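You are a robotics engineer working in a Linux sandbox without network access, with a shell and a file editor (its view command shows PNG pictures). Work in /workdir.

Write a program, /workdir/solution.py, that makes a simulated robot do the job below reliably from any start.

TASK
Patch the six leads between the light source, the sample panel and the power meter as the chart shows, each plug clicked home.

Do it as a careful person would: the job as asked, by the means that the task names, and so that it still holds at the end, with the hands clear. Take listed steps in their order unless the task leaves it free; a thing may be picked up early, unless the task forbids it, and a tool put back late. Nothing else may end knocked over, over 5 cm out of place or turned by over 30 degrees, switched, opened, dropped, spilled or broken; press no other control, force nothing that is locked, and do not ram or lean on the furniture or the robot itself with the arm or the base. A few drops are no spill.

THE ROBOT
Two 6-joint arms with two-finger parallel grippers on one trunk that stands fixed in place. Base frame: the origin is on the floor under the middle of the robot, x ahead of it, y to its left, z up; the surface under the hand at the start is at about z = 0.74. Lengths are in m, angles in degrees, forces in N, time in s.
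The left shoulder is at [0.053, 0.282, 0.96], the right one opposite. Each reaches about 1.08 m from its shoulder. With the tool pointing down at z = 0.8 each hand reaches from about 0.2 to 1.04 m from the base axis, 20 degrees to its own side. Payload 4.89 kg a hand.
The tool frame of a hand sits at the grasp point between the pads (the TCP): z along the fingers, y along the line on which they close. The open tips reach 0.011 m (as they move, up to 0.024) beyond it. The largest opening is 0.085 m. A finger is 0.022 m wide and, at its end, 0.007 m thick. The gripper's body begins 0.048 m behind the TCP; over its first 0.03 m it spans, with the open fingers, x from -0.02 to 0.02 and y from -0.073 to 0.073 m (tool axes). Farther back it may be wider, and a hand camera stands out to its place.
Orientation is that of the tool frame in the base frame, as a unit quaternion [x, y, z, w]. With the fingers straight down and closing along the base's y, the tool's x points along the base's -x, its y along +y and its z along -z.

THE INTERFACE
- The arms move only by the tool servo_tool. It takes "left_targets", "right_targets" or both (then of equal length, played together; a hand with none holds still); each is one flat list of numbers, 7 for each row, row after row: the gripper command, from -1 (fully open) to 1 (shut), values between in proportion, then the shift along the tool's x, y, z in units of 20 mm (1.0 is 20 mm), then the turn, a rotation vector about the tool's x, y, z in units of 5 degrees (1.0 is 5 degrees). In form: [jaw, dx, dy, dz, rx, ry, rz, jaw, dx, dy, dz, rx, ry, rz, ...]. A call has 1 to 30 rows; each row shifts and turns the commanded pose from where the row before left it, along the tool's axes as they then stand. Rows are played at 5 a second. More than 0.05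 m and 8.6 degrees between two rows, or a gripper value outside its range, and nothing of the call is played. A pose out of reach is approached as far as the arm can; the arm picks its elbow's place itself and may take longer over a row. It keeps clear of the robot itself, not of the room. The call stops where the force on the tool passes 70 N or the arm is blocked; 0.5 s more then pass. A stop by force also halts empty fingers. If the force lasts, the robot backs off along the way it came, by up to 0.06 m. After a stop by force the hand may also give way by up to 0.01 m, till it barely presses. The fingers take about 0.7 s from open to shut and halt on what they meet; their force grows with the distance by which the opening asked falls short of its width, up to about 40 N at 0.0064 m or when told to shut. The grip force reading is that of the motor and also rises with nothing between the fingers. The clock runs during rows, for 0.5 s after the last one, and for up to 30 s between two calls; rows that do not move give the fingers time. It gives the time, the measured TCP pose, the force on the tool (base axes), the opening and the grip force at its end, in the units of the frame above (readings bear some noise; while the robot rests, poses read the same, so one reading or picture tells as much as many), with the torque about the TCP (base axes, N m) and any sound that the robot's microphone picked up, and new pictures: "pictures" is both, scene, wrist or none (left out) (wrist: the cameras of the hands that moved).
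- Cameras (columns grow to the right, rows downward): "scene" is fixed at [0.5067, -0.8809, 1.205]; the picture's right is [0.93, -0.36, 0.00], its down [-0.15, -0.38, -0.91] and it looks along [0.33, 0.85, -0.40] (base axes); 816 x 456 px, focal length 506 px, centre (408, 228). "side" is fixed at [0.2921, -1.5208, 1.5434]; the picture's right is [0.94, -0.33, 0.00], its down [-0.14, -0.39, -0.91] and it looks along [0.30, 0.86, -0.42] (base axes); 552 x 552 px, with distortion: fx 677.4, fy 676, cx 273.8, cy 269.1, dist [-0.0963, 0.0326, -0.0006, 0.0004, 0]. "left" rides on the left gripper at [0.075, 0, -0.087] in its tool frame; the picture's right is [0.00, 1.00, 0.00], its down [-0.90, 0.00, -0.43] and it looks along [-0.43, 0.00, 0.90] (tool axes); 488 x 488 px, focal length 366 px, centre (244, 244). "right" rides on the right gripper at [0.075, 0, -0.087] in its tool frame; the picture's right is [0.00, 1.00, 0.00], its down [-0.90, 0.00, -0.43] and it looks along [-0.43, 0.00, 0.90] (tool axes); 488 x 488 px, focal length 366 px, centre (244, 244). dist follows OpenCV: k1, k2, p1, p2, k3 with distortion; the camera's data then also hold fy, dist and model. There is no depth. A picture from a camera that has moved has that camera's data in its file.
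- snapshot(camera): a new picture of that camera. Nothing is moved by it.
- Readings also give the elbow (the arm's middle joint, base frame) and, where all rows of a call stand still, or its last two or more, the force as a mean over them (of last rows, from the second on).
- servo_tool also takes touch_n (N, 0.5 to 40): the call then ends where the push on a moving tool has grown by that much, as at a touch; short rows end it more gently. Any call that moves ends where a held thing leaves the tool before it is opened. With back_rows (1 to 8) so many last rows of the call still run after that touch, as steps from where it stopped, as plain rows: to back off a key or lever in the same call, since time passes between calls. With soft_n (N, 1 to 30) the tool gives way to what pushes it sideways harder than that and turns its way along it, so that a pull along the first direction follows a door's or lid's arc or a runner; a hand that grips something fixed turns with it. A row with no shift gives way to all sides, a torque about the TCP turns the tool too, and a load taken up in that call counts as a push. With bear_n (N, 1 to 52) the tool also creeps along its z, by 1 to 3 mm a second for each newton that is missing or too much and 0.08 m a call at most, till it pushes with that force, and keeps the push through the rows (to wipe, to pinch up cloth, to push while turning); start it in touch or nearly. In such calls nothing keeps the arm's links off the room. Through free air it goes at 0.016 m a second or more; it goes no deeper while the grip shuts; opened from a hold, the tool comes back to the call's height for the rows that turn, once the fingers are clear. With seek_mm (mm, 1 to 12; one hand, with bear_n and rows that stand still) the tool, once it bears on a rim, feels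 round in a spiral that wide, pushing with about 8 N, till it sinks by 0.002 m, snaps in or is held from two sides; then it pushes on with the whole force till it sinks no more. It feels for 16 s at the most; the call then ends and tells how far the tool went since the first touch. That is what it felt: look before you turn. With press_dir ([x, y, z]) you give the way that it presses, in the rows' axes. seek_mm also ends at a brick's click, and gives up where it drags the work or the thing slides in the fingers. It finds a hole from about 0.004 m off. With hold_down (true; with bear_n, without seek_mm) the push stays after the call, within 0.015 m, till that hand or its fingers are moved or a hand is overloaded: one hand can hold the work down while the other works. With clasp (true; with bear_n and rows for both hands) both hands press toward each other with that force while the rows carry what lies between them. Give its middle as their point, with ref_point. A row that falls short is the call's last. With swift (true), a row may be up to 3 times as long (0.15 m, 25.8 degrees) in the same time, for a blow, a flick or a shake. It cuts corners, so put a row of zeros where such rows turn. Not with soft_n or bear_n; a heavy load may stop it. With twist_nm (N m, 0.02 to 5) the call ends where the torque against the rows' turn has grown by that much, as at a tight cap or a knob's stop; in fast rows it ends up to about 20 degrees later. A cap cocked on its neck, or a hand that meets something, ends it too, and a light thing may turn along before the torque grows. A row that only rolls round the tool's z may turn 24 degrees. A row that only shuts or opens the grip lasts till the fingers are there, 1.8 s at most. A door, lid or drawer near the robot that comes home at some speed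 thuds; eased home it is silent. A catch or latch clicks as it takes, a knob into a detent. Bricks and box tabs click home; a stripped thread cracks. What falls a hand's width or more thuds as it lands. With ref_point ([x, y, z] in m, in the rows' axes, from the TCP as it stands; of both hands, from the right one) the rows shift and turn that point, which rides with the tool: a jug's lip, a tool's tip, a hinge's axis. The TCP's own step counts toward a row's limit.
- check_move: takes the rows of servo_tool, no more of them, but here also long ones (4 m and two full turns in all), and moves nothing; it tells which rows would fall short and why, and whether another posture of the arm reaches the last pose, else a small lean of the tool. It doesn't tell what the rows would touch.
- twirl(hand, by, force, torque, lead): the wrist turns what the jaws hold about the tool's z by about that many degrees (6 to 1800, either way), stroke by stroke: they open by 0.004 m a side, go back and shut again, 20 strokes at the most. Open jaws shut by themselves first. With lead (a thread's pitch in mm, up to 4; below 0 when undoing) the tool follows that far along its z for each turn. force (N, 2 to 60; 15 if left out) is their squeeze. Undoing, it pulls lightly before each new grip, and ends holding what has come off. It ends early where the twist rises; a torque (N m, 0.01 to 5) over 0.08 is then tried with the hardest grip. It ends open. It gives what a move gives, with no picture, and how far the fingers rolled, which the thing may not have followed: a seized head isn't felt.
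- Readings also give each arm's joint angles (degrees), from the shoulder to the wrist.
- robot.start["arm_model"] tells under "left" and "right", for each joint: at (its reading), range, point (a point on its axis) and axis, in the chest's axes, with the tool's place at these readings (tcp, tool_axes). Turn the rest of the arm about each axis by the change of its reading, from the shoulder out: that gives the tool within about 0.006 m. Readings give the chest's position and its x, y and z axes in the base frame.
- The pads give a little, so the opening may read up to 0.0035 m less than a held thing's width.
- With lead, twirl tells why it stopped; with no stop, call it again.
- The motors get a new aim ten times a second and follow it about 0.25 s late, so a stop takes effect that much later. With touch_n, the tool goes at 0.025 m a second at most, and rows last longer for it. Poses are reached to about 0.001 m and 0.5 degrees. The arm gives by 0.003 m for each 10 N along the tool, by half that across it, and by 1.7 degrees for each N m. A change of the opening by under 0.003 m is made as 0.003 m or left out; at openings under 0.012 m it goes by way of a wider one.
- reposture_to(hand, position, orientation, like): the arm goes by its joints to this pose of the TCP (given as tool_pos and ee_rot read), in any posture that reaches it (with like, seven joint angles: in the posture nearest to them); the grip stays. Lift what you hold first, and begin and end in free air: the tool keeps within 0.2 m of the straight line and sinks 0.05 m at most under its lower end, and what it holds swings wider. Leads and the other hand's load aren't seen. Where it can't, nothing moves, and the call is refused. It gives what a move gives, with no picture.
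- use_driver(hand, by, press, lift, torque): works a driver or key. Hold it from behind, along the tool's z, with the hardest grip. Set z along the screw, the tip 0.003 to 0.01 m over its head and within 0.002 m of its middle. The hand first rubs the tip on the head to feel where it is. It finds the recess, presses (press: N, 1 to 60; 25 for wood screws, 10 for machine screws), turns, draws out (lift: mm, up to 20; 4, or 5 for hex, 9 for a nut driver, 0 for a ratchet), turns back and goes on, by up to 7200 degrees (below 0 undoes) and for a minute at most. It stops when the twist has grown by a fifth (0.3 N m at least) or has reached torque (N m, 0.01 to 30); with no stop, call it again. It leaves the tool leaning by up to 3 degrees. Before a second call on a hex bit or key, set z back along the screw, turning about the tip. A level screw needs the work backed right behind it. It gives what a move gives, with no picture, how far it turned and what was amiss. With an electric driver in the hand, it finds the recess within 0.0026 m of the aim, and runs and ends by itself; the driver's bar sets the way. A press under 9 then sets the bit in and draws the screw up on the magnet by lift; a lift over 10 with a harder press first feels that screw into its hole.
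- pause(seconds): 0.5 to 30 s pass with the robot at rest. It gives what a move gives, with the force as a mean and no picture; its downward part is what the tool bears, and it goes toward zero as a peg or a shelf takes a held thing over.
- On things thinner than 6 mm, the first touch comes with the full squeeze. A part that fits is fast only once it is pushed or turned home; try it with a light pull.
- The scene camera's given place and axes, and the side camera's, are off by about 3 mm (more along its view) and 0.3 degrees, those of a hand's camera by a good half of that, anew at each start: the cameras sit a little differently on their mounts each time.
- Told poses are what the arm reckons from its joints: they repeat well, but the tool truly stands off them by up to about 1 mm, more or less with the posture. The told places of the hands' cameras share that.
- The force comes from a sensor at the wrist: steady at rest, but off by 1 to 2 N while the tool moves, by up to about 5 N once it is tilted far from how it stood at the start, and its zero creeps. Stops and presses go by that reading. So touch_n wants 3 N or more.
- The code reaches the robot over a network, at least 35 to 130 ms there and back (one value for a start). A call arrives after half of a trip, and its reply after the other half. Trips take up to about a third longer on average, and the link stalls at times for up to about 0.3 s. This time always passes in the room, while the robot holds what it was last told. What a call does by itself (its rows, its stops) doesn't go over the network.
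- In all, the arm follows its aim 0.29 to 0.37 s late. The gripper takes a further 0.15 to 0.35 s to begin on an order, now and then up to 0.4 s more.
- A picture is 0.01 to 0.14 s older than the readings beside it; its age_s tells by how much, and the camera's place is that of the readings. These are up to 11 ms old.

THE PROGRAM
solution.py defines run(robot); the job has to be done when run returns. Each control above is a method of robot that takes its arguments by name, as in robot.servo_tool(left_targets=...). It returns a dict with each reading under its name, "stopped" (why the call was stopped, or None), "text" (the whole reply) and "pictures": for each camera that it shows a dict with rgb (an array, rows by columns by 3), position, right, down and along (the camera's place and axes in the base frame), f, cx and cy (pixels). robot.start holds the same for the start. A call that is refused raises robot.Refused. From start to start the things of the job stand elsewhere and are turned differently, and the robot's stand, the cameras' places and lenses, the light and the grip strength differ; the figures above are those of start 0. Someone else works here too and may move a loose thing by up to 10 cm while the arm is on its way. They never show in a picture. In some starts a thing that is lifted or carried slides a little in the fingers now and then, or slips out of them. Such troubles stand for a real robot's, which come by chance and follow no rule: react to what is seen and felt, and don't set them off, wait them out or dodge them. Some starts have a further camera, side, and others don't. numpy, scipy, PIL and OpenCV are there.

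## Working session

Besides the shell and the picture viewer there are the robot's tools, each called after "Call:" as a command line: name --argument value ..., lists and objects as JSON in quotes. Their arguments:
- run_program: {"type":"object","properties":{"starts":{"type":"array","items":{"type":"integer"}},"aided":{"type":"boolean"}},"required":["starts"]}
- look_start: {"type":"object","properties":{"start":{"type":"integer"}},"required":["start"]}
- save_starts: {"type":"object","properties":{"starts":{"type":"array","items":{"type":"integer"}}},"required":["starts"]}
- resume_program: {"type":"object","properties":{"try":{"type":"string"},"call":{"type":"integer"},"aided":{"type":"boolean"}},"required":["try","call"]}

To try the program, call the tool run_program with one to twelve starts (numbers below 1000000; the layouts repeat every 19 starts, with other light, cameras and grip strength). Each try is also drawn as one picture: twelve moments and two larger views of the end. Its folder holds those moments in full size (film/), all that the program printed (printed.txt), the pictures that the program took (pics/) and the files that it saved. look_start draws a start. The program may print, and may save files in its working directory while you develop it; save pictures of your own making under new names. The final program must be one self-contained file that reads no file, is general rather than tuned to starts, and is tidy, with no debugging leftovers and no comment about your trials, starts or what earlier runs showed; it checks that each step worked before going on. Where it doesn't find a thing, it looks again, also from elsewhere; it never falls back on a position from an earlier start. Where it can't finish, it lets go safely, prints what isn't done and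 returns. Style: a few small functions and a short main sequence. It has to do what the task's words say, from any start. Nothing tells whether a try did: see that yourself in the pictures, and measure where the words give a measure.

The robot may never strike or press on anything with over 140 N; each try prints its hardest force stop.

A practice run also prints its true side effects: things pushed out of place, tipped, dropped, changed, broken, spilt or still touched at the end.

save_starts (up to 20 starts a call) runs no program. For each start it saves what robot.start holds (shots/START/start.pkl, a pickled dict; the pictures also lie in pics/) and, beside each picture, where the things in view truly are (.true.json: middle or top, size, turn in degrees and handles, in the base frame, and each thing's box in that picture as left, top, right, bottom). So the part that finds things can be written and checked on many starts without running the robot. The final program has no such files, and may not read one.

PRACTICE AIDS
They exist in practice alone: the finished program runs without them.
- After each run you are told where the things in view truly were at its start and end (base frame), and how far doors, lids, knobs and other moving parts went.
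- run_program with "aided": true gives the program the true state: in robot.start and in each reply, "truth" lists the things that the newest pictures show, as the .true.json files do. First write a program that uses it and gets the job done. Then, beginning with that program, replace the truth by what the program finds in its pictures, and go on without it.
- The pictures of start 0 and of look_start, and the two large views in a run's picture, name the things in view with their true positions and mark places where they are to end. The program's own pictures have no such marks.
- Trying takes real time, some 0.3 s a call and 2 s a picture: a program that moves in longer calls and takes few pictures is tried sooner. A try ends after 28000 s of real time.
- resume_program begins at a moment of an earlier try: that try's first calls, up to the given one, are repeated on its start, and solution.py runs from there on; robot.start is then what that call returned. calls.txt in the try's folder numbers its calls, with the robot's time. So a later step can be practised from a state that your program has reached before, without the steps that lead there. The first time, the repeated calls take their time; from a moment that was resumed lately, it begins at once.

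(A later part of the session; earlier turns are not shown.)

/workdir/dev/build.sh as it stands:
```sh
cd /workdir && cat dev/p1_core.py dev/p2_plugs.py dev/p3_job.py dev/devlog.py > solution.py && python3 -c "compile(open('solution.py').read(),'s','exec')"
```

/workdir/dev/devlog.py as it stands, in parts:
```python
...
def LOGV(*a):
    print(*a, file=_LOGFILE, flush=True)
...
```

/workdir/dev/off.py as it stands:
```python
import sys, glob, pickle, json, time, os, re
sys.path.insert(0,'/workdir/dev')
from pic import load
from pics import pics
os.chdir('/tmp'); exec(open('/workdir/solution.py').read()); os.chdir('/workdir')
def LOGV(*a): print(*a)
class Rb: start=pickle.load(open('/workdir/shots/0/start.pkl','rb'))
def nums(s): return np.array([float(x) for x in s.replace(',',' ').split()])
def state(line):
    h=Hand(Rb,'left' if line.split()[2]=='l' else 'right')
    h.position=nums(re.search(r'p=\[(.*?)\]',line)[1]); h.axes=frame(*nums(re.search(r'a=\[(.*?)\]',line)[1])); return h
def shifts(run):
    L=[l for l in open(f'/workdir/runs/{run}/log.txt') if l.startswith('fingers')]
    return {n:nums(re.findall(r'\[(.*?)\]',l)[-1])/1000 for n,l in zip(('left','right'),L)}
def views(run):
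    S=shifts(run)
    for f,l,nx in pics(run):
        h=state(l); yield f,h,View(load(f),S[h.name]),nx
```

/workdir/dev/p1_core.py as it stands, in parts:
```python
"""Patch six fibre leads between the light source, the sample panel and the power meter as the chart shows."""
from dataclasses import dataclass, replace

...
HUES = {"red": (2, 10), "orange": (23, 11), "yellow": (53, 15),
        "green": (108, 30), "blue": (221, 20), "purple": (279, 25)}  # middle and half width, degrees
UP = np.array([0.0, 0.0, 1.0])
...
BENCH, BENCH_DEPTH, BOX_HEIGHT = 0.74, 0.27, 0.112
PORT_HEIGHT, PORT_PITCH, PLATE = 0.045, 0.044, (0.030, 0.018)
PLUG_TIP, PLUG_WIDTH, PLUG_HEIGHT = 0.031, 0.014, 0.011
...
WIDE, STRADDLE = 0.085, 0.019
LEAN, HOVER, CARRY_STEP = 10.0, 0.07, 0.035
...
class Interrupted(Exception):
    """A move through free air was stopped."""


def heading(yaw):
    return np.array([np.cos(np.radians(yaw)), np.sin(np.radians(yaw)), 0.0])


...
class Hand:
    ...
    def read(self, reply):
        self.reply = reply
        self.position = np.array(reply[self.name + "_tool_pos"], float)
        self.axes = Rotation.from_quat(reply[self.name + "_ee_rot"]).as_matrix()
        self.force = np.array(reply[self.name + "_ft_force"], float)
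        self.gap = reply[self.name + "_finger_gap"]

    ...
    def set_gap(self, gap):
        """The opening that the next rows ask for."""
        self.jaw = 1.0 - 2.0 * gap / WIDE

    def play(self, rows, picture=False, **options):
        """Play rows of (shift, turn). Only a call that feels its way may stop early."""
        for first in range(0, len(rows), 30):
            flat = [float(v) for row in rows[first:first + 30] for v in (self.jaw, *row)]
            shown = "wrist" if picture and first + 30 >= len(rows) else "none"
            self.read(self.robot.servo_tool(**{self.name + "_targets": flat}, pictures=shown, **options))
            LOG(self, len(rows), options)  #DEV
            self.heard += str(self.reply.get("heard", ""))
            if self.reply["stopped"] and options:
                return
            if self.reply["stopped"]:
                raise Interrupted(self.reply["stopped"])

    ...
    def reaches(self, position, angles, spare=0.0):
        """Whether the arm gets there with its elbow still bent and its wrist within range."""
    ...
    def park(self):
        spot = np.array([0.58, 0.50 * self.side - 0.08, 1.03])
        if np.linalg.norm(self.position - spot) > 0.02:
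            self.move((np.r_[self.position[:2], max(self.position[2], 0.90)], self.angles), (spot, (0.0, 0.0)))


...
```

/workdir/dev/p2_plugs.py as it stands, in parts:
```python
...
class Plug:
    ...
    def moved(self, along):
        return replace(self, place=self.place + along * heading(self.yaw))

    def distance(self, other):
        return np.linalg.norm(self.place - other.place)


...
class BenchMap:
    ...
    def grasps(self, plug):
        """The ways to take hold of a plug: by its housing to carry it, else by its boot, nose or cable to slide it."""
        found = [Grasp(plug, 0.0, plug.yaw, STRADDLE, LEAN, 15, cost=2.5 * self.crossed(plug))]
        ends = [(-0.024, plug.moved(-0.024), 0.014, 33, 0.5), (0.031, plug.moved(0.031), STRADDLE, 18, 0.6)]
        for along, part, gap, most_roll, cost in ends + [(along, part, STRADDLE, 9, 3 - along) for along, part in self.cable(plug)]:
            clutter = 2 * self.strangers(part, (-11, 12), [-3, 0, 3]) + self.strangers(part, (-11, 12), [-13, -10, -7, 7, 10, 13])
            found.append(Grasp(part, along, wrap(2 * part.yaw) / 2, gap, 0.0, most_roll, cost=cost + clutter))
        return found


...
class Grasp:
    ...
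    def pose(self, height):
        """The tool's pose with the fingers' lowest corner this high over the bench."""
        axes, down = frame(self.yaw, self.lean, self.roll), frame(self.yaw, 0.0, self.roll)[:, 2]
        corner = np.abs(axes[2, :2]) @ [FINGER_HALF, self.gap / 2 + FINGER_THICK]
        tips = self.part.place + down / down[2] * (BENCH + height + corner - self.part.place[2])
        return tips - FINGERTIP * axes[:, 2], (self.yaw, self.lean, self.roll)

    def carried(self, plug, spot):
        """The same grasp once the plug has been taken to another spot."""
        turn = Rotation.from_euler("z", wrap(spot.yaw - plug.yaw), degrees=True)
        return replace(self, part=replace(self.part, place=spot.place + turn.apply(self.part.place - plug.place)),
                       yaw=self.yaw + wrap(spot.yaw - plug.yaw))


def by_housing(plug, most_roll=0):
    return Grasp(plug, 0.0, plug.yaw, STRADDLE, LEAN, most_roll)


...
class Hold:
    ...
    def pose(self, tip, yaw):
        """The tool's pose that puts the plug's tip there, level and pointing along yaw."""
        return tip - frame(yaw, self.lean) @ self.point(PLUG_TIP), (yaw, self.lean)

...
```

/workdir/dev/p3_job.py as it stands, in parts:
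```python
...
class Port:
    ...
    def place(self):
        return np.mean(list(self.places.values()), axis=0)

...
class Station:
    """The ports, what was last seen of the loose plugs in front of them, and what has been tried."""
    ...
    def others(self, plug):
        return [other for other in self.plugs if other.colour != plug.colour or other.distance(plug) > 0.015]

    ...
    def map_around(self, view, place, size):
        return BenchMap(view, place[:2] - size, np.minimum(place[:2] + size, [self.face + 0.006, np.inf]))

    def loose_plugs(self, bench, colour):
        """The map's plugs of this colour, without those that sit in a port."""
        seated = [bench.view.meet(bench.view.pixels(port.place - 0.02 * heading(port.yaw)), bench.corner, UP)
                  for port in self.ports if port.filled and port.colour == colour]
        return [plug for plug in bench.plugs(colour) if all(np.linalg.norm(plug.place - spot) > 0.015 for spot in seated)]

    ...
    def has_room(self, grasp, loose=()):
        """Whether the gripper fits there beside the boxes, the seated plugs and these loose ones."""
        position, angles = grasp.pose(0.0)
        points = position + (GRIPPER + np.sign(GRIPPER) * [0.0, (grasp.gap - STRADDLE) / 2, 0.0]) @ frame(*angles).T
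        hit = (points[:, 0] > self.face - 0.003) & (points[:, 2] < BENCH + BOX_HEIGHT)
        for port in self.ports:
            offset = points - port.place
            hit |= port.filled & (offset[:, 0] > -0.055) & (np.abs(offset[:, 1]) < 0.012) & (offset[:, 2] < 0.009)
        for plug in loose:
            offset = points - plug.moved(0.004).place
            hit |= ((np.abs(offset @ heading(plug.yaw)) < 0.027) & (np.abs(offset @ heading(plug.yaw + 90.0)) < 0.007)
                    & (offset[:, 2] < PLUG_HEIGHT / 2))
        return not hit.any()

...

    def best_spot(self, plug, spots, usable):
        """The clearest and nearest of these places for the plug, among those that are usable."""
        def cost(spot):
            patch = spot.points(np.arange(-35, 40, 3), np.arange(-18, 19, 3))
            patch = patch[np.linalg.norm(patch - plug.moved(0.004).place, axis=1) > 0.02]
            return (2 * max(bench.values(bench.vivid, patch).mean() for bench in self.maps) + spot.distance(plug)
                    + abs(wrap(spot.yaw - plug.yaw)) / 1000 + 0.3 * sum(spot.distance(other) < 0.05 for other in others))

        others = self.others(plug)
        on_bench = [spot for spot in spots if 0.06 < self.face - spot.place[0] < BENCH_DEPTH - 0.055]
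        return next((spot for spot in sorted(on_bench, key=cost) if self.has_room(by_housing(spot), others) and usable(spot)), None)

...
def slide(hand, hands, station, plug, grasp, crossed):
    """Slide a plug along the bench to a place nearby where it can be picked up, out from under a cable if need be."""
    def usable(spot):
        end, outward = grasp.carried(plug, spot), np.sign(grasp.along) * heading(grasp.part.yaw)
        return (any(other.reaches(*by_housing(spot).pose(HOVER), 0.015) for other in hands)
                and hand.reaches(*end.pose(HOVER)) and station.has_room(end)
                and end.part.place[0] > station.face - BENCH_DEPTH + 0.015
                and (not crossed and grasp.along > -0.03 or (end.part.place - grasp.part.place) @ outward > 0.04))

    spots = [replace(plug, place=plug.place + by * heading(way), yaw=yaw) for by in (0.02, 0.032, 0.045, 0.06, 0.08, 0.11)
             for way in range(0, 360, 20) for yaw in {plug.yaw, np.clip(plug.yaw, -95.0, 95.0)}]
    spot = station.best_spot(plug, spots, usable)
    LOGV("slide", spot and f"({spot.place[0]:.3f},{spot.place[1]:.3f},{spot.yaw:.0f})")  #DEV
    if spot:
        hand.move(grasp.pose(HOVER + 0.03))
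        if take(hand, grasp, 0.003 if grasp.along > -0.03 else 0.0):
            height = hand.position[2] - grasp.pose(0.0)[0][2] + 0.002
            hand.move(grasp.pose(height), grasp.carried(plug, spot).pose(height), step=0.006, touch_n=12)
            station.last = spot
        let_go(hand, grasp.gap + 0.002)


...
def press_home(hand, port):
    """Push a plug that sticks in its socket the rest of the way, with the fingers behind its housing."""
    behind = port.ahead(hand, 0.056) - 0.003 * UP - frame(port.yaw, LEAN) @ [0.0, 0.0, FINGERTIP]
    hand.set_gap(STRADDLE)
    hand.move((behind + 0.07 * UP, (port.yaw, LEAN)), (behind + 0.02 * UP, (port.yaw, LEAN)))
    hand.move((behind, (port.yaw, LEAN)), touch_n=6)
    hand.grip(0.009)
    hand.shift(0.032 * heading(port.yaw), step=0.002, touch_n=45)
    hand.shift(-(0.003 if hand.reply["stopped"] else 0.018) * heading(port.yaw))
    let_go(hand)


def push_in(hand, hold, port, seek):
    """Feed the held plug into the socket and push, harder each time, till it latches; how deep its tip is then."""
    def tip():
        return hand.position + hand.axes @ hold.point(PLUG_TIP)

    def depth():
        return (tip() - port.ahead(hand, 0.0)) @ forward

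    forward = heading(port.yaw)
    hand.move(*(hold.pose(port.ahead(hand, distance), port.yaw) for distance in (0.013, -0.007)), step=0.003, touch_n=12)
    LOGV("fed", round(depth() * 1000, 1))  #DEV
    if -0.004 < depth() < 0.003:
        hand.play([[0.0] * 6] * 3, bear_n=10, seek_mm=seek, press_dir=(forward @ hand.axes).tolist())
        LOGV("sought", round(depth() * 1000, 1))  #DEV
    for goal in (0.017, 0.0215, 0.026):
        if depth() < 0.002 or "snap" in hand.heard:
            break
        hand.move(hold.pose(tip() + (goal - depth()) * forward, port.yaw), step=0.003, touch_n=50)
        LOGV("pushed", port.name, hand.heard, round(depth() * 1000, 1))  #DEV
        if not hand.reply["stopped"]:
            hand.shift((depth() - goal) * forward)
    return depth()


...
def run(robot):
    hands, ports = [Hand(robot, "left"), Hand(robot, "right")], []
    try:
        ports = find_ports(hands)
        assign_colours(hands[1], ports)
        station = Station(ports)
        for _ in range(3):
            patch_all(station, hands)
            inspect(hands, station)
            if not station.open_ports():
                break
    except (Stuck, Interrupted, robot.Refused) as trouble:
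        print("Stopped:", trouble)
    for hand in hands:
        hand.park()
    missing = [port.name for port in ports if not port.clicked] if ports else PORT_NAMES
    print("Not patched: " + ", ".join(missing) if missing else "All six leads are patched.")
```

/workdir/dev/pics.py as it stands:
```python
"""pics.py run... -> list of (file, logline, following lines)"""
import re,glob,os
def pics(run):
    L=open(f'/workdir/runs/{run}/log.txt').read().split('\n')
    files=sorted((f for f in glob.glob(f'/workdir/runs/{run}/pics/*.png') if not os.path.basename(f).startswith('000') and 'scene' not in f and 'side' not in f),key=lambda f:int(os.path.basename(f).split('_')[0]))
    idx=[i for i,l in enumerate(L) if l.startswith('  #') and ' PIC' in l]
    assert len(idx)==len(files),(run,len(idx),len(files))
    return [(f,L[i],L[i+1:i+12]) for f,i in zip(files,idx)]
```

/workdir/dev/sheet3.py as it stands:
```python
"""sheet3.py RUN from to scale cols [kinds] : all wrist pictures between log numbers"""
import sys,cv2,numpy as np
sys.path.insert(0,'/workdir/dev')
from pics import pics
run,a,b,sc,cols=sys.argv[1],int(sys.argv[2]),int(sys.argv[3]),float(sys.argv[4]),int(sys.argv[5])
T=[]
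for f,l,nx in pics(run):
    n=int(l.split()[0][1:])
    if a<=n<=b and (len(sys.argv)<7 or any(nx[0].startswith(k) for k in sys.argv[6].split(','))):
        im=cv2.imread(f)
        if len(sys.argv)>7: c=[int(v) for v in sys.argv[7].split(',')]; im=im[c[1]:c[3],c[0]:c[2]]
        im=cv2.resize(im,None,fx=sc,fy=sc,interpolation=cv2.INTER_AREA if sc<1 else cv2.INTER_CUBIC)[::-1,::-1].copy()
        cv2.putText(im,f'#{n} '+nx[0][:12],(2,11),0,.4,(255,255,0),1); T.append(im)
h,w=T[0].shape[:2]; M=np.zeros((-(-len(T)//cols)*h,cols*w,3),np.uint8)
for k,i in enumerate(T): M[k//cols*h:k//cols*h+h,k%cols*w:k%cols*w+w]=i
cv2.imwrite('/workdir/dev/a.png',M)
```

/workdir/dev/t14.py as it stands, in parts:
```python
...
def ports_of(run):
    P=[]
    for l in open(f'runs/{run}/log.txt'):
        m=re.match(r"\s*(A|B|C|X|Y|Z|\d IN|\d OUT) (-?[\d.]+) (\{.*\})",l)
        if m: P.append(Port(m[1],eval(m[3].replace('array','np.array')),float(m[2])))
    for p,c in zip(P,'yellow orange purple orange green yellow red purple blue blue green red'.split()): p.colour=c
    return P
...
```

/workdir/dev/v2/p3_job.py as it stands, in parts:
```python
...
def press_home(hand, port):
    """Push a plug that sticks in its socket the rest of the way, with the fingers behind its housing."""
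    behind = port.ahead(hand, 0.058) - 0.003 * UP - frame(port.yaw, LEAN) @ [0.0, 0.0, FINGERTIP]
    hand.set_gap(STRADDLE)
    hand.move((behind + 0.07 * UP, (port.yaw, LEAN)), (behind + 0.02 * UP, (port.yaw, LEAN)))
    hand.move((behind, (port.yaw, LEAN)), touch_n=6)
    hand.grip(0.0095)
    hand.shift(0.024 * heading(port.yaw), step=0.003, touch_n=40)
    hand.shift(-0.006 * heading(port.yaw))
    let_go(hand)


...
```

```bash
cd /workdir; cat > dev/feeds.py <<'EOF'
import re,sys,glob,numpy as np
def P(l):
    p=np.array(re.search(r'p=\[(.*?)\]',l).group(1).split(),float); a=np.array(re.search(r'a=\[(.*?)\]',l).group(1).split(),float); f=np.array(re.search(r'f=\[(.*?)\]',l).group(1).split(),float)
    return p,a,f
def tipz(p,a,a0):
    return p[2]+0.033*np.sin(np.radians(a[1]-a0[1]))
for run in sys.argv[1:]:
    L=open(f'runs/{run}/log.txt').read().split('\n')
    for i,l in enumerate(L):
        if l.startswith('fed'):
            pre=[k for k in range(i-1,0,-1) if L[k].startswith('  #')]
            feed=P(L[pre[0]]); before=P(L[pre[1]]) if 'PIC' not in L[pre[1]] else feed
            post=[k for k in range(i+1,min(i+9,len(L))) if L[k].startswith(('pushed','sought'))]
            if not post: continue
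            last=P(L[post[-1]-1])
            d=last[0]-before[0]
            print(run,L[pre[0]].split()[2],l,'| dy %.1f dz %.1f dlean %.1f dtip %.1f'%(d[1]*1e3,d[2]*1e3,last[1][1]-before[1][1],1e3*(tipz(*last[:2],before[1])-before[0][2])),'f',last[2],'z0 %.4f lean %.1f'%(before[0][2],before[1][1]),' '.join(L[k] for k in post))
EOF
python3 dev/feeds.py $(ls runs | grep -E "^01[012]")
```

```text
011_start1 l fed 6.3 | dy -0.6 dz 1.5 dlean -0.6 dtip 1.2 f [-13.1   0.9   4.4] z0 0.8077 lean 9.9 pushed B snap 13.3
011_start1 r fed 5.2 | dy 1.1 dz 0.4 dlean -1.1 dtip -0.2 f [-17.8  -3.    3.4] z0 0.8085 lean 11.5 pushed 1 IN snap 12.5
011_start1 r fed 1.4 | dy 0.0 dz 0.8 dlean -1.1 dtip 0.2 f [-16.4  -2.1   4.5] z0 0.8079 lean 10.7 sought 7.8 pushed 2 OUT snap 11.6
011_start1 r fed 0.5 | dy 0.1 dz 2.2 dlean -1.4 dtip 1.4 f [-19.9   0.7   6.7] z0 0.8083 lean 5.2 sought 5.7 pushed Z snap 10.2
011_start1 r fed 4.6 | dy -0.4 dz 1.0 dlean -0.9 dtip 0.5 f [-20.5  -4.6   3.9] z0 0.8084 lean 10.4 pushed 1 OUT snap 13.3
011_start1 r fed 3.0 | dy 0.6 dz 0.6 dlean -0.3 dtip 0.4 f [-11.   -1.5   4.2] z0 0.8095 lean 10.2 pushed Y snap 13.2
011_start1 r fed 5.4 | dy 0.0 dz 1.3 dlean -0.8 dtip 0.8 f [-16.1  -1.    2.2] z0 0.8081 lean 10.2 pushed X snap 13.3
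011_start1 r fed 6.0 | dy 0.2 dz 0.5 dlean -0.8 dtip 0.0 f [-16.3  -1.1   5. ] z0 0.8101 lean 7.9 pushed 3 OUT snap 12.1
011_start1 r fed 1.4 | dy 0.1 dz 1.1 dlean -1.1 dtip 0.5 f [-19.5  -3.9   5.4] z0 0.8082 lean 8.9 sought 6.1 pushed 3 IN  10.2
011_start1 r fed -4.9 | dy -1.0 dz -0.1 dlean -0.7 dtip -0.5 f [-11.7  -5.3   2.4] z0 0.8132 lean 8.8 sought -5.0
011_start1 l fed 5.9 | dy -0.1 dz 1.6 dlean -0.6 dtip 1.3 f [-15.8   0.4   5.5] z0 0.8075 lean 10.7 pushed A snap 13.4
011_start3 r fed 6.1 | dy -0.4 dz 0.9 dlean -0.4 dtip 0.7 f [-17.   -3.2   1.4] z0 0.8087 lean 10.4 pushed 1 IN snap 12.5
011_start3 r fed 4.8 | dy 0.9 dz 0.7 dlean -1.0 dtip 0.1 f [-24.1  -3.6   4.9] z0 0.8081 lean 11.1 pushed C snap 11.2
011_start3 r fed 5.0 | dy -0.1 dz 1.1 dlean -0.5 dtip 0.8 f [-19.5  -1.    2.6] z0 0.8081 lean 10.4 pushed Y snap 12.9
011_start3 r fed 5.3 | dy -0.3 dz 1.2 dlean -1.2 dtip 0.5 f [-21.1  -3.1   2.4] z0 0.8080 lean 10.8 pushed 1 OUT snap 11.9
011_start3 r fed 5.3 | dy 0.0 dz 0.5 dlean -0.7 dtip 0.1 f [-19.1  -0.6   4.2] z0 0.8083 lean 10.8 pushed 2 OUT snap 11.8
011_start3 r fed 5.3 | dy -1.6 dz 1.6 dlean -0.9 dtip 1.1 f [-22.6   0.6   4.6] z0 0.8073 lean 10.4 pushed Z snap 11.6
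011_start3 r fed 6.0 | dy 0.5 dz 0.1 dlean -1.0 dtip -0.5 f [-20.8  -1.    4.7] z0 0.8084 lean 8.3 pushed 3 OUT snap 12.2
011_start3 r fed 5.4 | dy 0.0 dz 1.4 dlean -0.6 dtip 1.1 f [-24.   -0.6   3.4] z0 0.8070 lean 10.8 pushed X snap 11.2
011_start3 r fed 5.4 | dy -1.3 dz 0.4 dlean -0.9 dtip -0.1 f [-22.4  -2.8   4.2] z0 0.8085 lean 11.2 pushed 2 IN snap 11.9
011_start3 l fed 5.7 | dy -0.2 dz 1.1 dlean -0.6 dtip 0.8 f [-18.4   0.4   6.1] z0 0.8078 lean 10.7 pushed A snap 12.2
011_start3 l fed 5.0 | dy 0.8 dz 1.7 dlean -0.8 dtip 1.2 f [-22.7   1.7   5.7] z0 0.8073 lean 10.3 pushed B snap 11.7
011_start6 r fed 6.4 | dy -0.5 dz -0.6 dlean -0.4 dtip -0.8 f [-13.7   1.6  -0.8] z0 0.8069 lean 18.8 pushed Z  13.2
011_start6 r fed 3.0 | dy -0.8 dz 0.8 dlean -1.2 dtip 0.1 f [2.  0.8 2.8] z0 0.8075 lean 6.2 pushed 2 OUT  5.3
011_start6 l fed 5.4 | dy -1.0 dz -0.3 dlean -1.0 dtip -0.9 f [-16.3   1.8   2.2] z0 0.8102 lean 10.6 pushed C snap 13.2
011_start6 r fed 5.9 | dy -0.7 dz 1.7 dlean -0.5 dtip 1.4 f [-20.3   1.4   4.2] z0 0.8068 lean 10.7 pushed 3 IN thudthudsnap 12.3
011_start6 r fed 5.8 | dy 0.5 dz 1.4 dlean -0.4 dtip 1.2 f [-21.   -1.3   3.1] z0 0.8071 lean 11.4 pushed 1 IN snap 11.8
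011_start6 l fed 5.6 | dy -0.3 dz 1.3 dlean -0.9 dtip 0.8 f [-20.8   2.7   3.7] z0 0.8078 lean 11.8 pushed B snap 12.0
011_start6 r fed 5.5 | dy 0.7 dz 1.3 dlean -0.8 dtip 0.8 f [-20.2  -2.    5.1] z0 0.8072 lean 10.8 pushed 1 OUT snap 11.5
011_start6 r fed -0.8 | dy -0.3 dz 2.1 dlean -0.9 dtip 1.6 f [-18.5   0.8   4.7] z0 0.8063 lean 10.8 sought 6.9 pushed Y snap 11.1
011_start6 r fed 5.3 | dy -0.9 dz 1.7 dlean -1.1 dtip 1.1 f [-25.8   1.1   7.7] z0 0.8070 lean 10.9 pushed X snap 11.0
011_start6 r fed 5.1 | dy 0.8 dz 2.3 dlean -0.9 dtip 1.8 f [-20.9  -1.4   6.2] z0 0.8061 lean 11.0 pushed 3 OUT snap 11.9
011_start7 l fed 6.0 | dy 0.6 dz 2.0 dlean -0.4 dtip 1.8 f [-14.    0.9   5.5] z0 0.8071 lean 9.8 pushed B snap 14.3
011_start7 l fed 2.7 | dy -0.3 dz 1.4 dlean -0.4 dtip 1.2 f [-13.5   1.4   3.2] z0 0.8079 lean 10.4 sought 8.8 pushed C snap 12.9
011_start7 l fed 2.3 | dy -0.2 dz 1.8 dlean -0.6 dtip 1.5 f [-12.4   4.5   4. ] z0 0.8071 lean 10.2 sought 8.2 pushed 3 IN snap 12.8
011_start7 l fed 3.1 | dy -0.3 dz 1.3 dlean -0.1 dtip 1.2 f [-13.5   2.9   6.4] z0 0.8076 lean 10.2 pushed 1 OUT snap 12.5
011_start7 r fed 4.8 | dy 0.2 dz 1.0 dlean -1.4 dtip 0.2 f [-29.   -2.4   5.9] z0 0.8085 lean 10.7 pushed Y snap 10.7
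011_start7 r fed 5.3 | dy 0.0 dz 1.0 dlean -1.2 dtip 0.3 f [-21.2  -3.2   3.3] z0 0.8083 lean 11.5 pushed X snap 11.6
011_start7 r fed 4.7 | dy 1.0 dz 0.7 dlean -1.2 dtip 0.0 f [-23.8  -5.8   3.2] z0 0.8081 lean 12.9 pushed 3 OUT snap 11.3
011_start7 l fed 1.2 | dy 0.0 dz 2.7 dlean -0.7 dtip 2.3 f [-15.1   1.2   3.4] z0 0.8066 lean 10.9 sought 7.2 pushed A snap 12.1
011_start7 l fed 6.0 | dy -0.2 dz 1.9 dlean -0.7 dtip 1.5 f [-17.    3.8   4.7] z0 0.8075 lean 10.1 pushed 2 IN snap 12.5
011_start7 r fed 5.2 | dy 0.4 dz 0.5 dlean -1.1 dtip -0.1 f [-26.9  -3.2   6. ] z0 0.8080 lean 10.7 pushed Z snap 10.6
011_start7 r fed 5.4 | dy 1.4 dz 1.2 dlean -1.0 dtip 0.6 f [-19.4  -4.6   1.4] z0 0.8076 lean 11.4 pushed 1 IN snap 12.2
011_start7 r fed 5.4 | dy 0.6 dz 0.6 dlean -1.3 dtip -0.1 f [-22.2  -4.3   3.3] z0 0.8087 lean 9.9 pushed 2 OUT snap 12.2
012_start12 r fed -0.9 | dy 0.2 dz 2.9 dlean -0.5 dtip 2.6 f [-2.2 -0.3  0.9] z0 0.8071 lean 10.3 sought 6.1
012_start17 l fed 1.1 | dy -0.5 dz 1.3 dlean -2.9 dtip -0.4 f [-1.6  0.5  0. ] z0 0.8094 lean 9.6 sought 7.2
012_start6 r fed 0.7 | dy -0.5 dz 2.9 dlean -2.6 dtip 1.4 f [-1.   0.1 -0.3] z0 0.8073 lean 10.3 sought 7.8
```

```bash
cd /workdir; python3 - <<'EOF'
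import re
def sub(path, old, new):
    s = open(path).read(); assert s.count(old) == 1, (path, old, s.count(old)); open(path, 'w').write(s.replace(old, new))
sub('dev/p1_core.py', "PORT_HEIGHT, PORT_PITCH, PLATE = 0.045,", "PORT_HEIGHT, PORT_PITCH, PLATE = 0.046,")
sub('dev/p1_core.py', '''            self.read(self.robot.servo_tool(**{self.name + "_targets": flat}, pictures=shown, **options))
''', '''            try:
                self.read(self.robot.servo_tool(**{self.name + "_targets": flat}, pictures=shown, **options))
            except self.robot.Refused as refusal:
                raise Interrupted(refusal) from refusal
''')
sub('dev/p1_core.py', '"""A move through free air was stopped."""', '"""A move through free air was stopped or refused."""')
sub('dev/p2_plugs.py', "0.014, 33, 0.5), (0.031, plug.moved(0.031), STRADDLE, 18, 0.6)]", "0.014, 27, 0.5), (0.031, plug.moved(0.031), 0.017, 27, 0.6)]")
sub('dev/p3_job.py', "step=0.002, touch_n=45)", "step=0.002, touch_n=40)")
sub('dev/p3_job.py', "step=0.003, touch_n=50)", "step=0.003, touch_n=40)")
sub('dev/p3_job.py', '''    def best_spot(self, plug, spots, usable):
        """The clearest and nearest of these places for the plug, among those that are usable."""
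''', '''    def best_spot(self, plug, spots, usable, effort=1.0):
        """The clearest and nearest of these places for the plug, among those that are usable."""
''')
sub('dev/p3_job.py', "for bench in self.maps) + spot.distance(plug)\n", "for bench in self.maps) + effort * spot.distance(plug)\n")
sub('dev/p3_job.py', '''        end, outward = grasp.carried(plug, spot), np.sign(grasp.along) * heading(grasp.part.yaw)
        return (any(other.reaches(*by_housing(spot).pose(HOVER), 0.015) for other in hands)
                and hand.reaches(*end.pose(HOVER)) and station.has_room(end)
''', '''        end, outward = grasp.carried(plug, spot), np.sign(grasp.along) * heading(grasp.part.yaw)
        return (any(other.reaches(*by_housing(spot).pose(HOVER), 0.015) for other in hands)
                and hand.reaches(*end.pose(HOVER)) and station.has_room(end)
''')
sub('dev/p3_job.py', "spot = station.best_spot(plug, spots, usable)\n    LOGV(\"slide\"", "spot = station.best_spot(plug, spots, usable, effort=6.0)\n    LOGV(\"slide\"")
sub('dev/p3_job.py', '''    except (Stuck, Interrupted, robot.Refused) as trouble:
        print("Stopped:", trouble)
    for hand in hands:
        hand.park()
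''', '''    except (Stuck, Interrupted) as trouble:
        print("Stopped:", trouble)
    for hand in hands:
        with suppress(Interrupted):
            hand.set_gap(max(hand.gap, STRADDLE))
            hand.park()
''')
sub('dev/p1_core.py', "from dataclasses import", "from contextlib import suppress\nfrom dataclasses import")
EOF
sh dev/build.sh; cat dev/t14.py; python3 dev/t14.py 012_start17 012_start12 012_start6 2>&1 | tail -20
```

```text
# dry run of the planner on recorded surveys
exec(open('/workdir/dev/off.py').read())
def ports_of(run):
    P=[]
    for l in open(f'runs/{run}/log.txt'):
        m=re.match(r"\s*(A|B|C|X|Y|Z|\d IN|\d OUT) (-?[\d.]+) (\{.*\})",l)
        if m: P.append(Port(m[1],eval(m[3].replace('array','np.array')),float(m[2])))
    for p,c in zip(P,'yellow orange purple orange green yellow red purple blue blue green red'.split()): p.colour=c
    return P
if __name__=='__main__':
  hands=[Hand(Rb,'left'),Hand(Rb,'right')]
  for run in sys.argv[1:]:
    S=Station(ports_of(run))
    V=[v for f,h,v,nx in views(run)]; first=[k for k,(f,l,nx) in enumerate(pics(run)) if nx[0].startswith('survey')][0]
    v=V[first]; t=time.time()
    S.maps=[S.map_around(v,np.array([S.face,S.middle]),np.array([.36,.55]))]
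    S.plugs=[p for c in HUES for p in S.loose_plugs(S.maps[0],c)]
    print(run,len(S.plugs),round(time.time()-t,2))
    for p in sorted(S.plugs,key=lambda p:-p.place[0])[:5]:
        G=S.maps[0].grasps(p); print('  ',p.colour,p.place[:2],round(p.yaw),[(g and (round(g.along,3),g.roll,round(g.cost,2))) for g in (S.best_grasp(h,p,G) for h in hands)])
    t=time.time(); j=choose(S,hands); print('  ->',j[0].colour,j[0].place,j[1].name,j[2].name,j[3].along,j[3].roll,round(time.time()-t,2))
   orange [ 0.8811 -0.2843] 104 [None, None]
   purple [ 0.843  -0.1384] -61 [(-0.076, np.float64(-0.0), np.float32(3.08)), (0.0, np.float64(3.0), np.float64(0.0))]
   purple [ 0.8376 -0.0665] -62 [(0.0, np.float64(-0.0), np.float64(0.0)), (0.0, np.float64(-0.0), np.float64(0.0))]
   orange [ 0.8364 -0.2281] 104 [None, (0.0, np.float64(-9.0), np.float64(0.0))]
   red [ 0.7833 -0.0465] -104 [(0.0, np.float64(-0.0), np.float64(0.0)), (0.0, np.float64(-0.0), np.float64(0.0))]
  -> purple [ 0.8376 -0.0665  0.7455] C left 0.0 -0.0 0.33
012_start12 12 0.69
   orange [ 0.8764 -0.2882] 94 [None, (-0.024, np.float64(24.0), np.float32(0.5))]
   orange [ 0.8431 -0.2247] 94 [None, (0.0, np.float64(-9.0), np.float64(0.0))]
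   purple [ 0.8014 -0.0829] -111 [(0.0, np.float64(-0.0), np.float64(0.0)), (0.0, np.float64(-0.0), np.float64(0.0))]
   red [0.7749 0.0101] -65 [(0.0, np.float64(-0.0), np.float64(0.0)), (0.0, np.float64(-0.0), np.float64(0.0))]
   red [0.7734 0.0821] -64 [(0.0, np.float64(-0.0), np.float64(0.0)), (0.0, np.float64(-0.0), np.float64(0.0))]
  -> orange [ 0.8764 -0.2882  0.7455] 1 IN right -0.024 24.0 0.32
012_start6 12 0.67
   red [ 0.8654 -0.1088] -99 [(-0.024, np.float64(-21.0), np.float32(0.5)), (-0.024, np.float64(-21.0), np.float32(0.5))]
   purple [ 0.8472 -0.0069] -92 [(0.0, np.float64(12.0), np.float64(0.0)), (0.0, np.float64(12.0), np.float64(0.0))]
   red [ 0.8257 -0.1686] -98 [(-0.121, np.float64(-0.0), np.float32(3.12)), (0.0, np.float64(-0.0), np.float64(0.0))]
   purple [ 0.8169 -0.0719] -90 [(0.0, np.float64(-0.0), np.float64(0.0)), (0.0, np.float64(-0.0), np.float64(0.0))]
   orange [ 0.8144 -0.2575] 92 [None, (0.0, np.float64(0.0), np.float64(0.0))]
  -> red [ 0.8654 -0.1088  0.7455] Z right -0.024 -21.0 0.29
```

```bash
cd /workdir; cat > dev/t15.py <<'EOF'
exec(open('/workdir/dev/t14.py').read().split("if __name__")[0])
hands=[Hand(Rb,'left'),Hand(Rb,'right')]
run='012_start17'
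S=Station(ports_of(run)); print(S.face)
V=[v for f,h,v,nx in views(run)]; first=[k for k,(f,l,nx) in enumerate(pics(run)) if nx[0].startswith('survey')][0]
S.maps=[S.map_around(V[first],np.array([S.face,S.middle]),np.array([.36,.55]))]
S.plugs=[p for c in HUES for p in S.loose_plugs(S.maps[0],c)]
p=max(S.plugs,key=lambda p:p.place[0])
for g in S.maps[0].grasps(p)[:9]:
  for yaw in (g.yaw,-90*np.sign(-g.yaw)):
    print(round(g.along,3),g.part.place[:2],round(yaw),[(r,S.has_room(replace(g,yaw=yaw,roll=-r*np.sign(g.yaw))),S.has_room(replace(g,yaw=yaw,roll=-r*np.sign(g.yaw)),S.others(p)),hands[1].reaches(*replace(g,yaw=yaw,roll=-r*np.sign(g.yaw)).pose(HOVER),.005)) for r in (21,24,27,30,33)])
EOF
python3 dev/t15.py | sed 's/np.True_/T/g; s/np.False_/F/g; s/True/T/g; s/False/F/g'; python3 dev/sheet3.py 012_start17 0 30 1.6 2 survey 0,0,488,300 >/dev/null
```

```text
0.9035
0.0 [ 0.8811 -0.2843] 104 [(21, F, F, T), (24, F, F, T), (27, F, F, T), (30, F, F, T), (33, T, T, T)]
0.0 [ 0.8811 -0.2843] 90 [(21, F, F, T), (24, F, F, T), (27, T, T, T), (30, T, T, T), (33, T, T, T)]
-0.024 [ 0.8871 -0.3075] -76 [(21, F, F, T), (24, F, F, T), (27, F, F, T), (30, F, F, T), (33, T, T, T)]
-0.024 [ 0.8871 -0.3075] -90 [(21, F, F, T), (24, F, F, T), (27, F, F, T), (30, T, T, T), (33, T, T, T)]
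0.031 [ 0.8735 -0.2542] -76 [(21, F, F, T), (24, T, F, T), (27, T, F, T), (30, T, F, T), (33, T, F, T)]
0.031 [ 0.8735 -0.2542] -90 [(21, F, F, T), (24, T, F, T), (27, T, F, T), (30, T, F, T), (33, T, F, T)]
-0.046 [ 0.8911 -0.3291] -84 [(21, F, F, T), (24, F, F, T), (27, F, F, T), (30, F, F, T), (33, F, F, T)]
-0.046 [ 0.8911 -0.3291] -90 [(21, F, F, T), (24, F, F, T), (27, F, F, T), (30, F, F, T), (33, F, F, T)]
-0.061 [ 0.8907 -0.3441] 88 [(21, F, F, T), (24, F, F, T), (27, F, F, T), (30, F, F, T), (33, F, F, T)]
-0.061 [ 0.8907 -0.3441] 90 [(21, F, F, T), (24, F, F, T), (27, F, F, T), (30, F, F, T), (33, F, F, T)]
-0.076 [ 0.8896 -0.359 ] 80 [(21, F, F, T), (24, F, F, T), (27, F, F, T), (30, F, F, T), (33, F, F, T)]
-0.076 [ 0.8896 -0.359 ] 90 [(21, F, F, T), (24, F, F, T), (27, F, F, T), (30, F, F, T), (33, F, F, T)]
-0.091 [ 0.887  -0.3738] 80 [(21, F, F, T), (24, F, F, T), (27, F, F, T), (30, F, F, T), (33, F, F, T)]
-0.091 [ 0.887  -0.3738] 90 [(21, F, F, T), (24, F, F, T), (27, F, F, T), (30, T, T, T), (33, T, T, T)]
-0.106 [ 0.8825 -0.3881] 72 [(21, F, F, T), (24, F, F, T), (27, F, F, T), (30, T, T, T), (33, T, T, T)]
-0.106 [ 0.8825 -0.3881] 90 [(21, F, F, T), (24, F, F, T), (27, T, T, T), (30, T, T, T), (33, T, T, T)]
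-0.121 [ 0.8779 -0.4024] 72 [(21, F, F, T), (24, F, F, T), (27, T, T, T), (30, T, T, T), (33, T, T, T)]
-0.121 [ 0.8779 -0.4024] 90 [(21, F, F, T), (24, F, F, T), (27, T, T, T), (30, T, T, T), (33, T, T, T)]
```

View /workdir/dev/a.png

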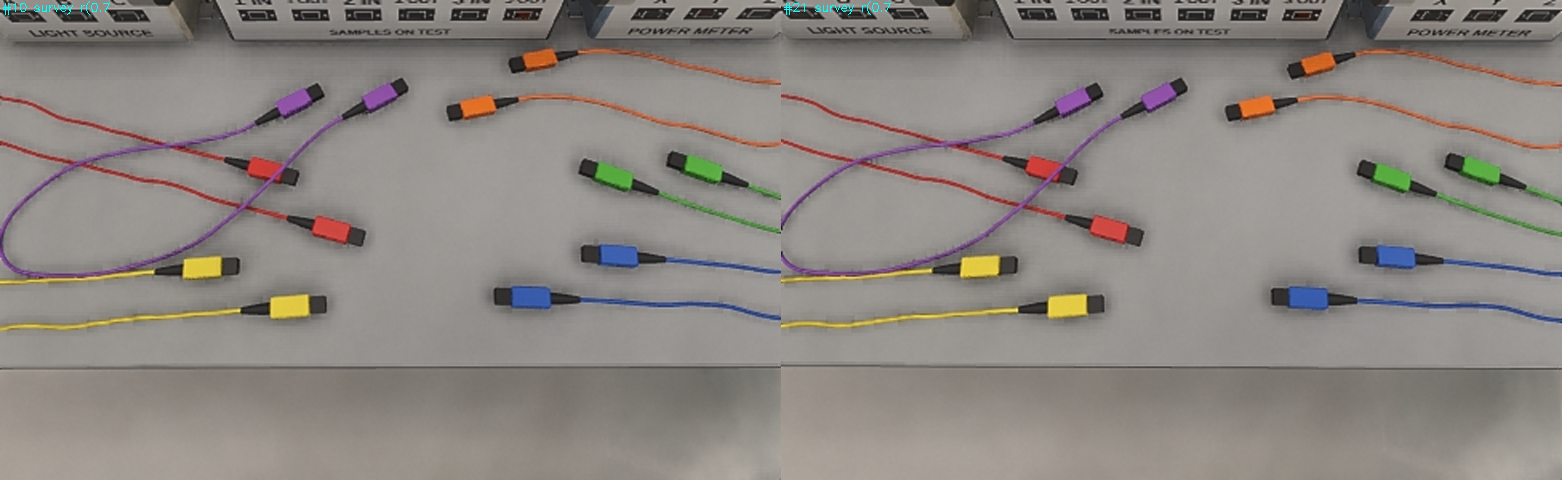

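```bash
cd /workdir; cat > dev/sub.py <<'EOF'
def sub(path, old, new):
    path = '/workdir/dev/' + path
    s = open(path).read(); assert s.count(old) == 1, (path, old, s.count(old)); open(path, 'w').write(s.replace(old, new))
EOF
cd dev; python3 - <<'EOF'
from sub import sub
sub('p3_job.py', '''            offset = points - plug.moved(0.004).place
            hit |= ((np.abs(offset @ heading(plug.yaw)) < 0.027) & (np.abs(offset @ heading(plug.yaw + 90.0)) < 0.007)
                    & (offset[:, 2] < PLUG_HEIGHT / 2))
''', '''            along, across, above = np.array([heading(plug.yaw), heading(plug.yaw + 90.0), UP]) @ (points - plug.place).T
            half = np.interp(along, [-0.025, -0.012, -0.01, PLUG_TIP], [0.002, 0.004, 0.007, 0.007], 0.0, 0.0)
            hit |= (np.abs(across) < half) & (above < 0.8 * half)
''')
EOF
cd ..; sh dev/build.sh; python3 dev/t14.py 012_start17 | sed 's/np.float[0-9]*//g'
```

```text
012_start17 12 0.69
   orange [ 0.8811 -0.2843] 104 [None, (0.031, (24.0), (0.6))]
   purple [ 0.843  -0.1384] -61 [(-0.076, (-0.0), (3.08)), (0.0, (3.0), (0.0))]
   purple [ 0.8376 -0.0665] -62 [(0.0, (-0.0), (0.0)), (0.0, (-0.0), (0.0))]
   orange [ 0.8364 -0.2281] 104 [None, (0.0, (-9.0), (0.0))]
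   red [ 0.7833 -0.0465] -104 [(0.0, (-0.0), (0.0)), (0.0, (-0.0), (0.0))]
  -> orange [ 0.8811 -0.2843  0.7455] B right 0.031 24.0 0.33
```

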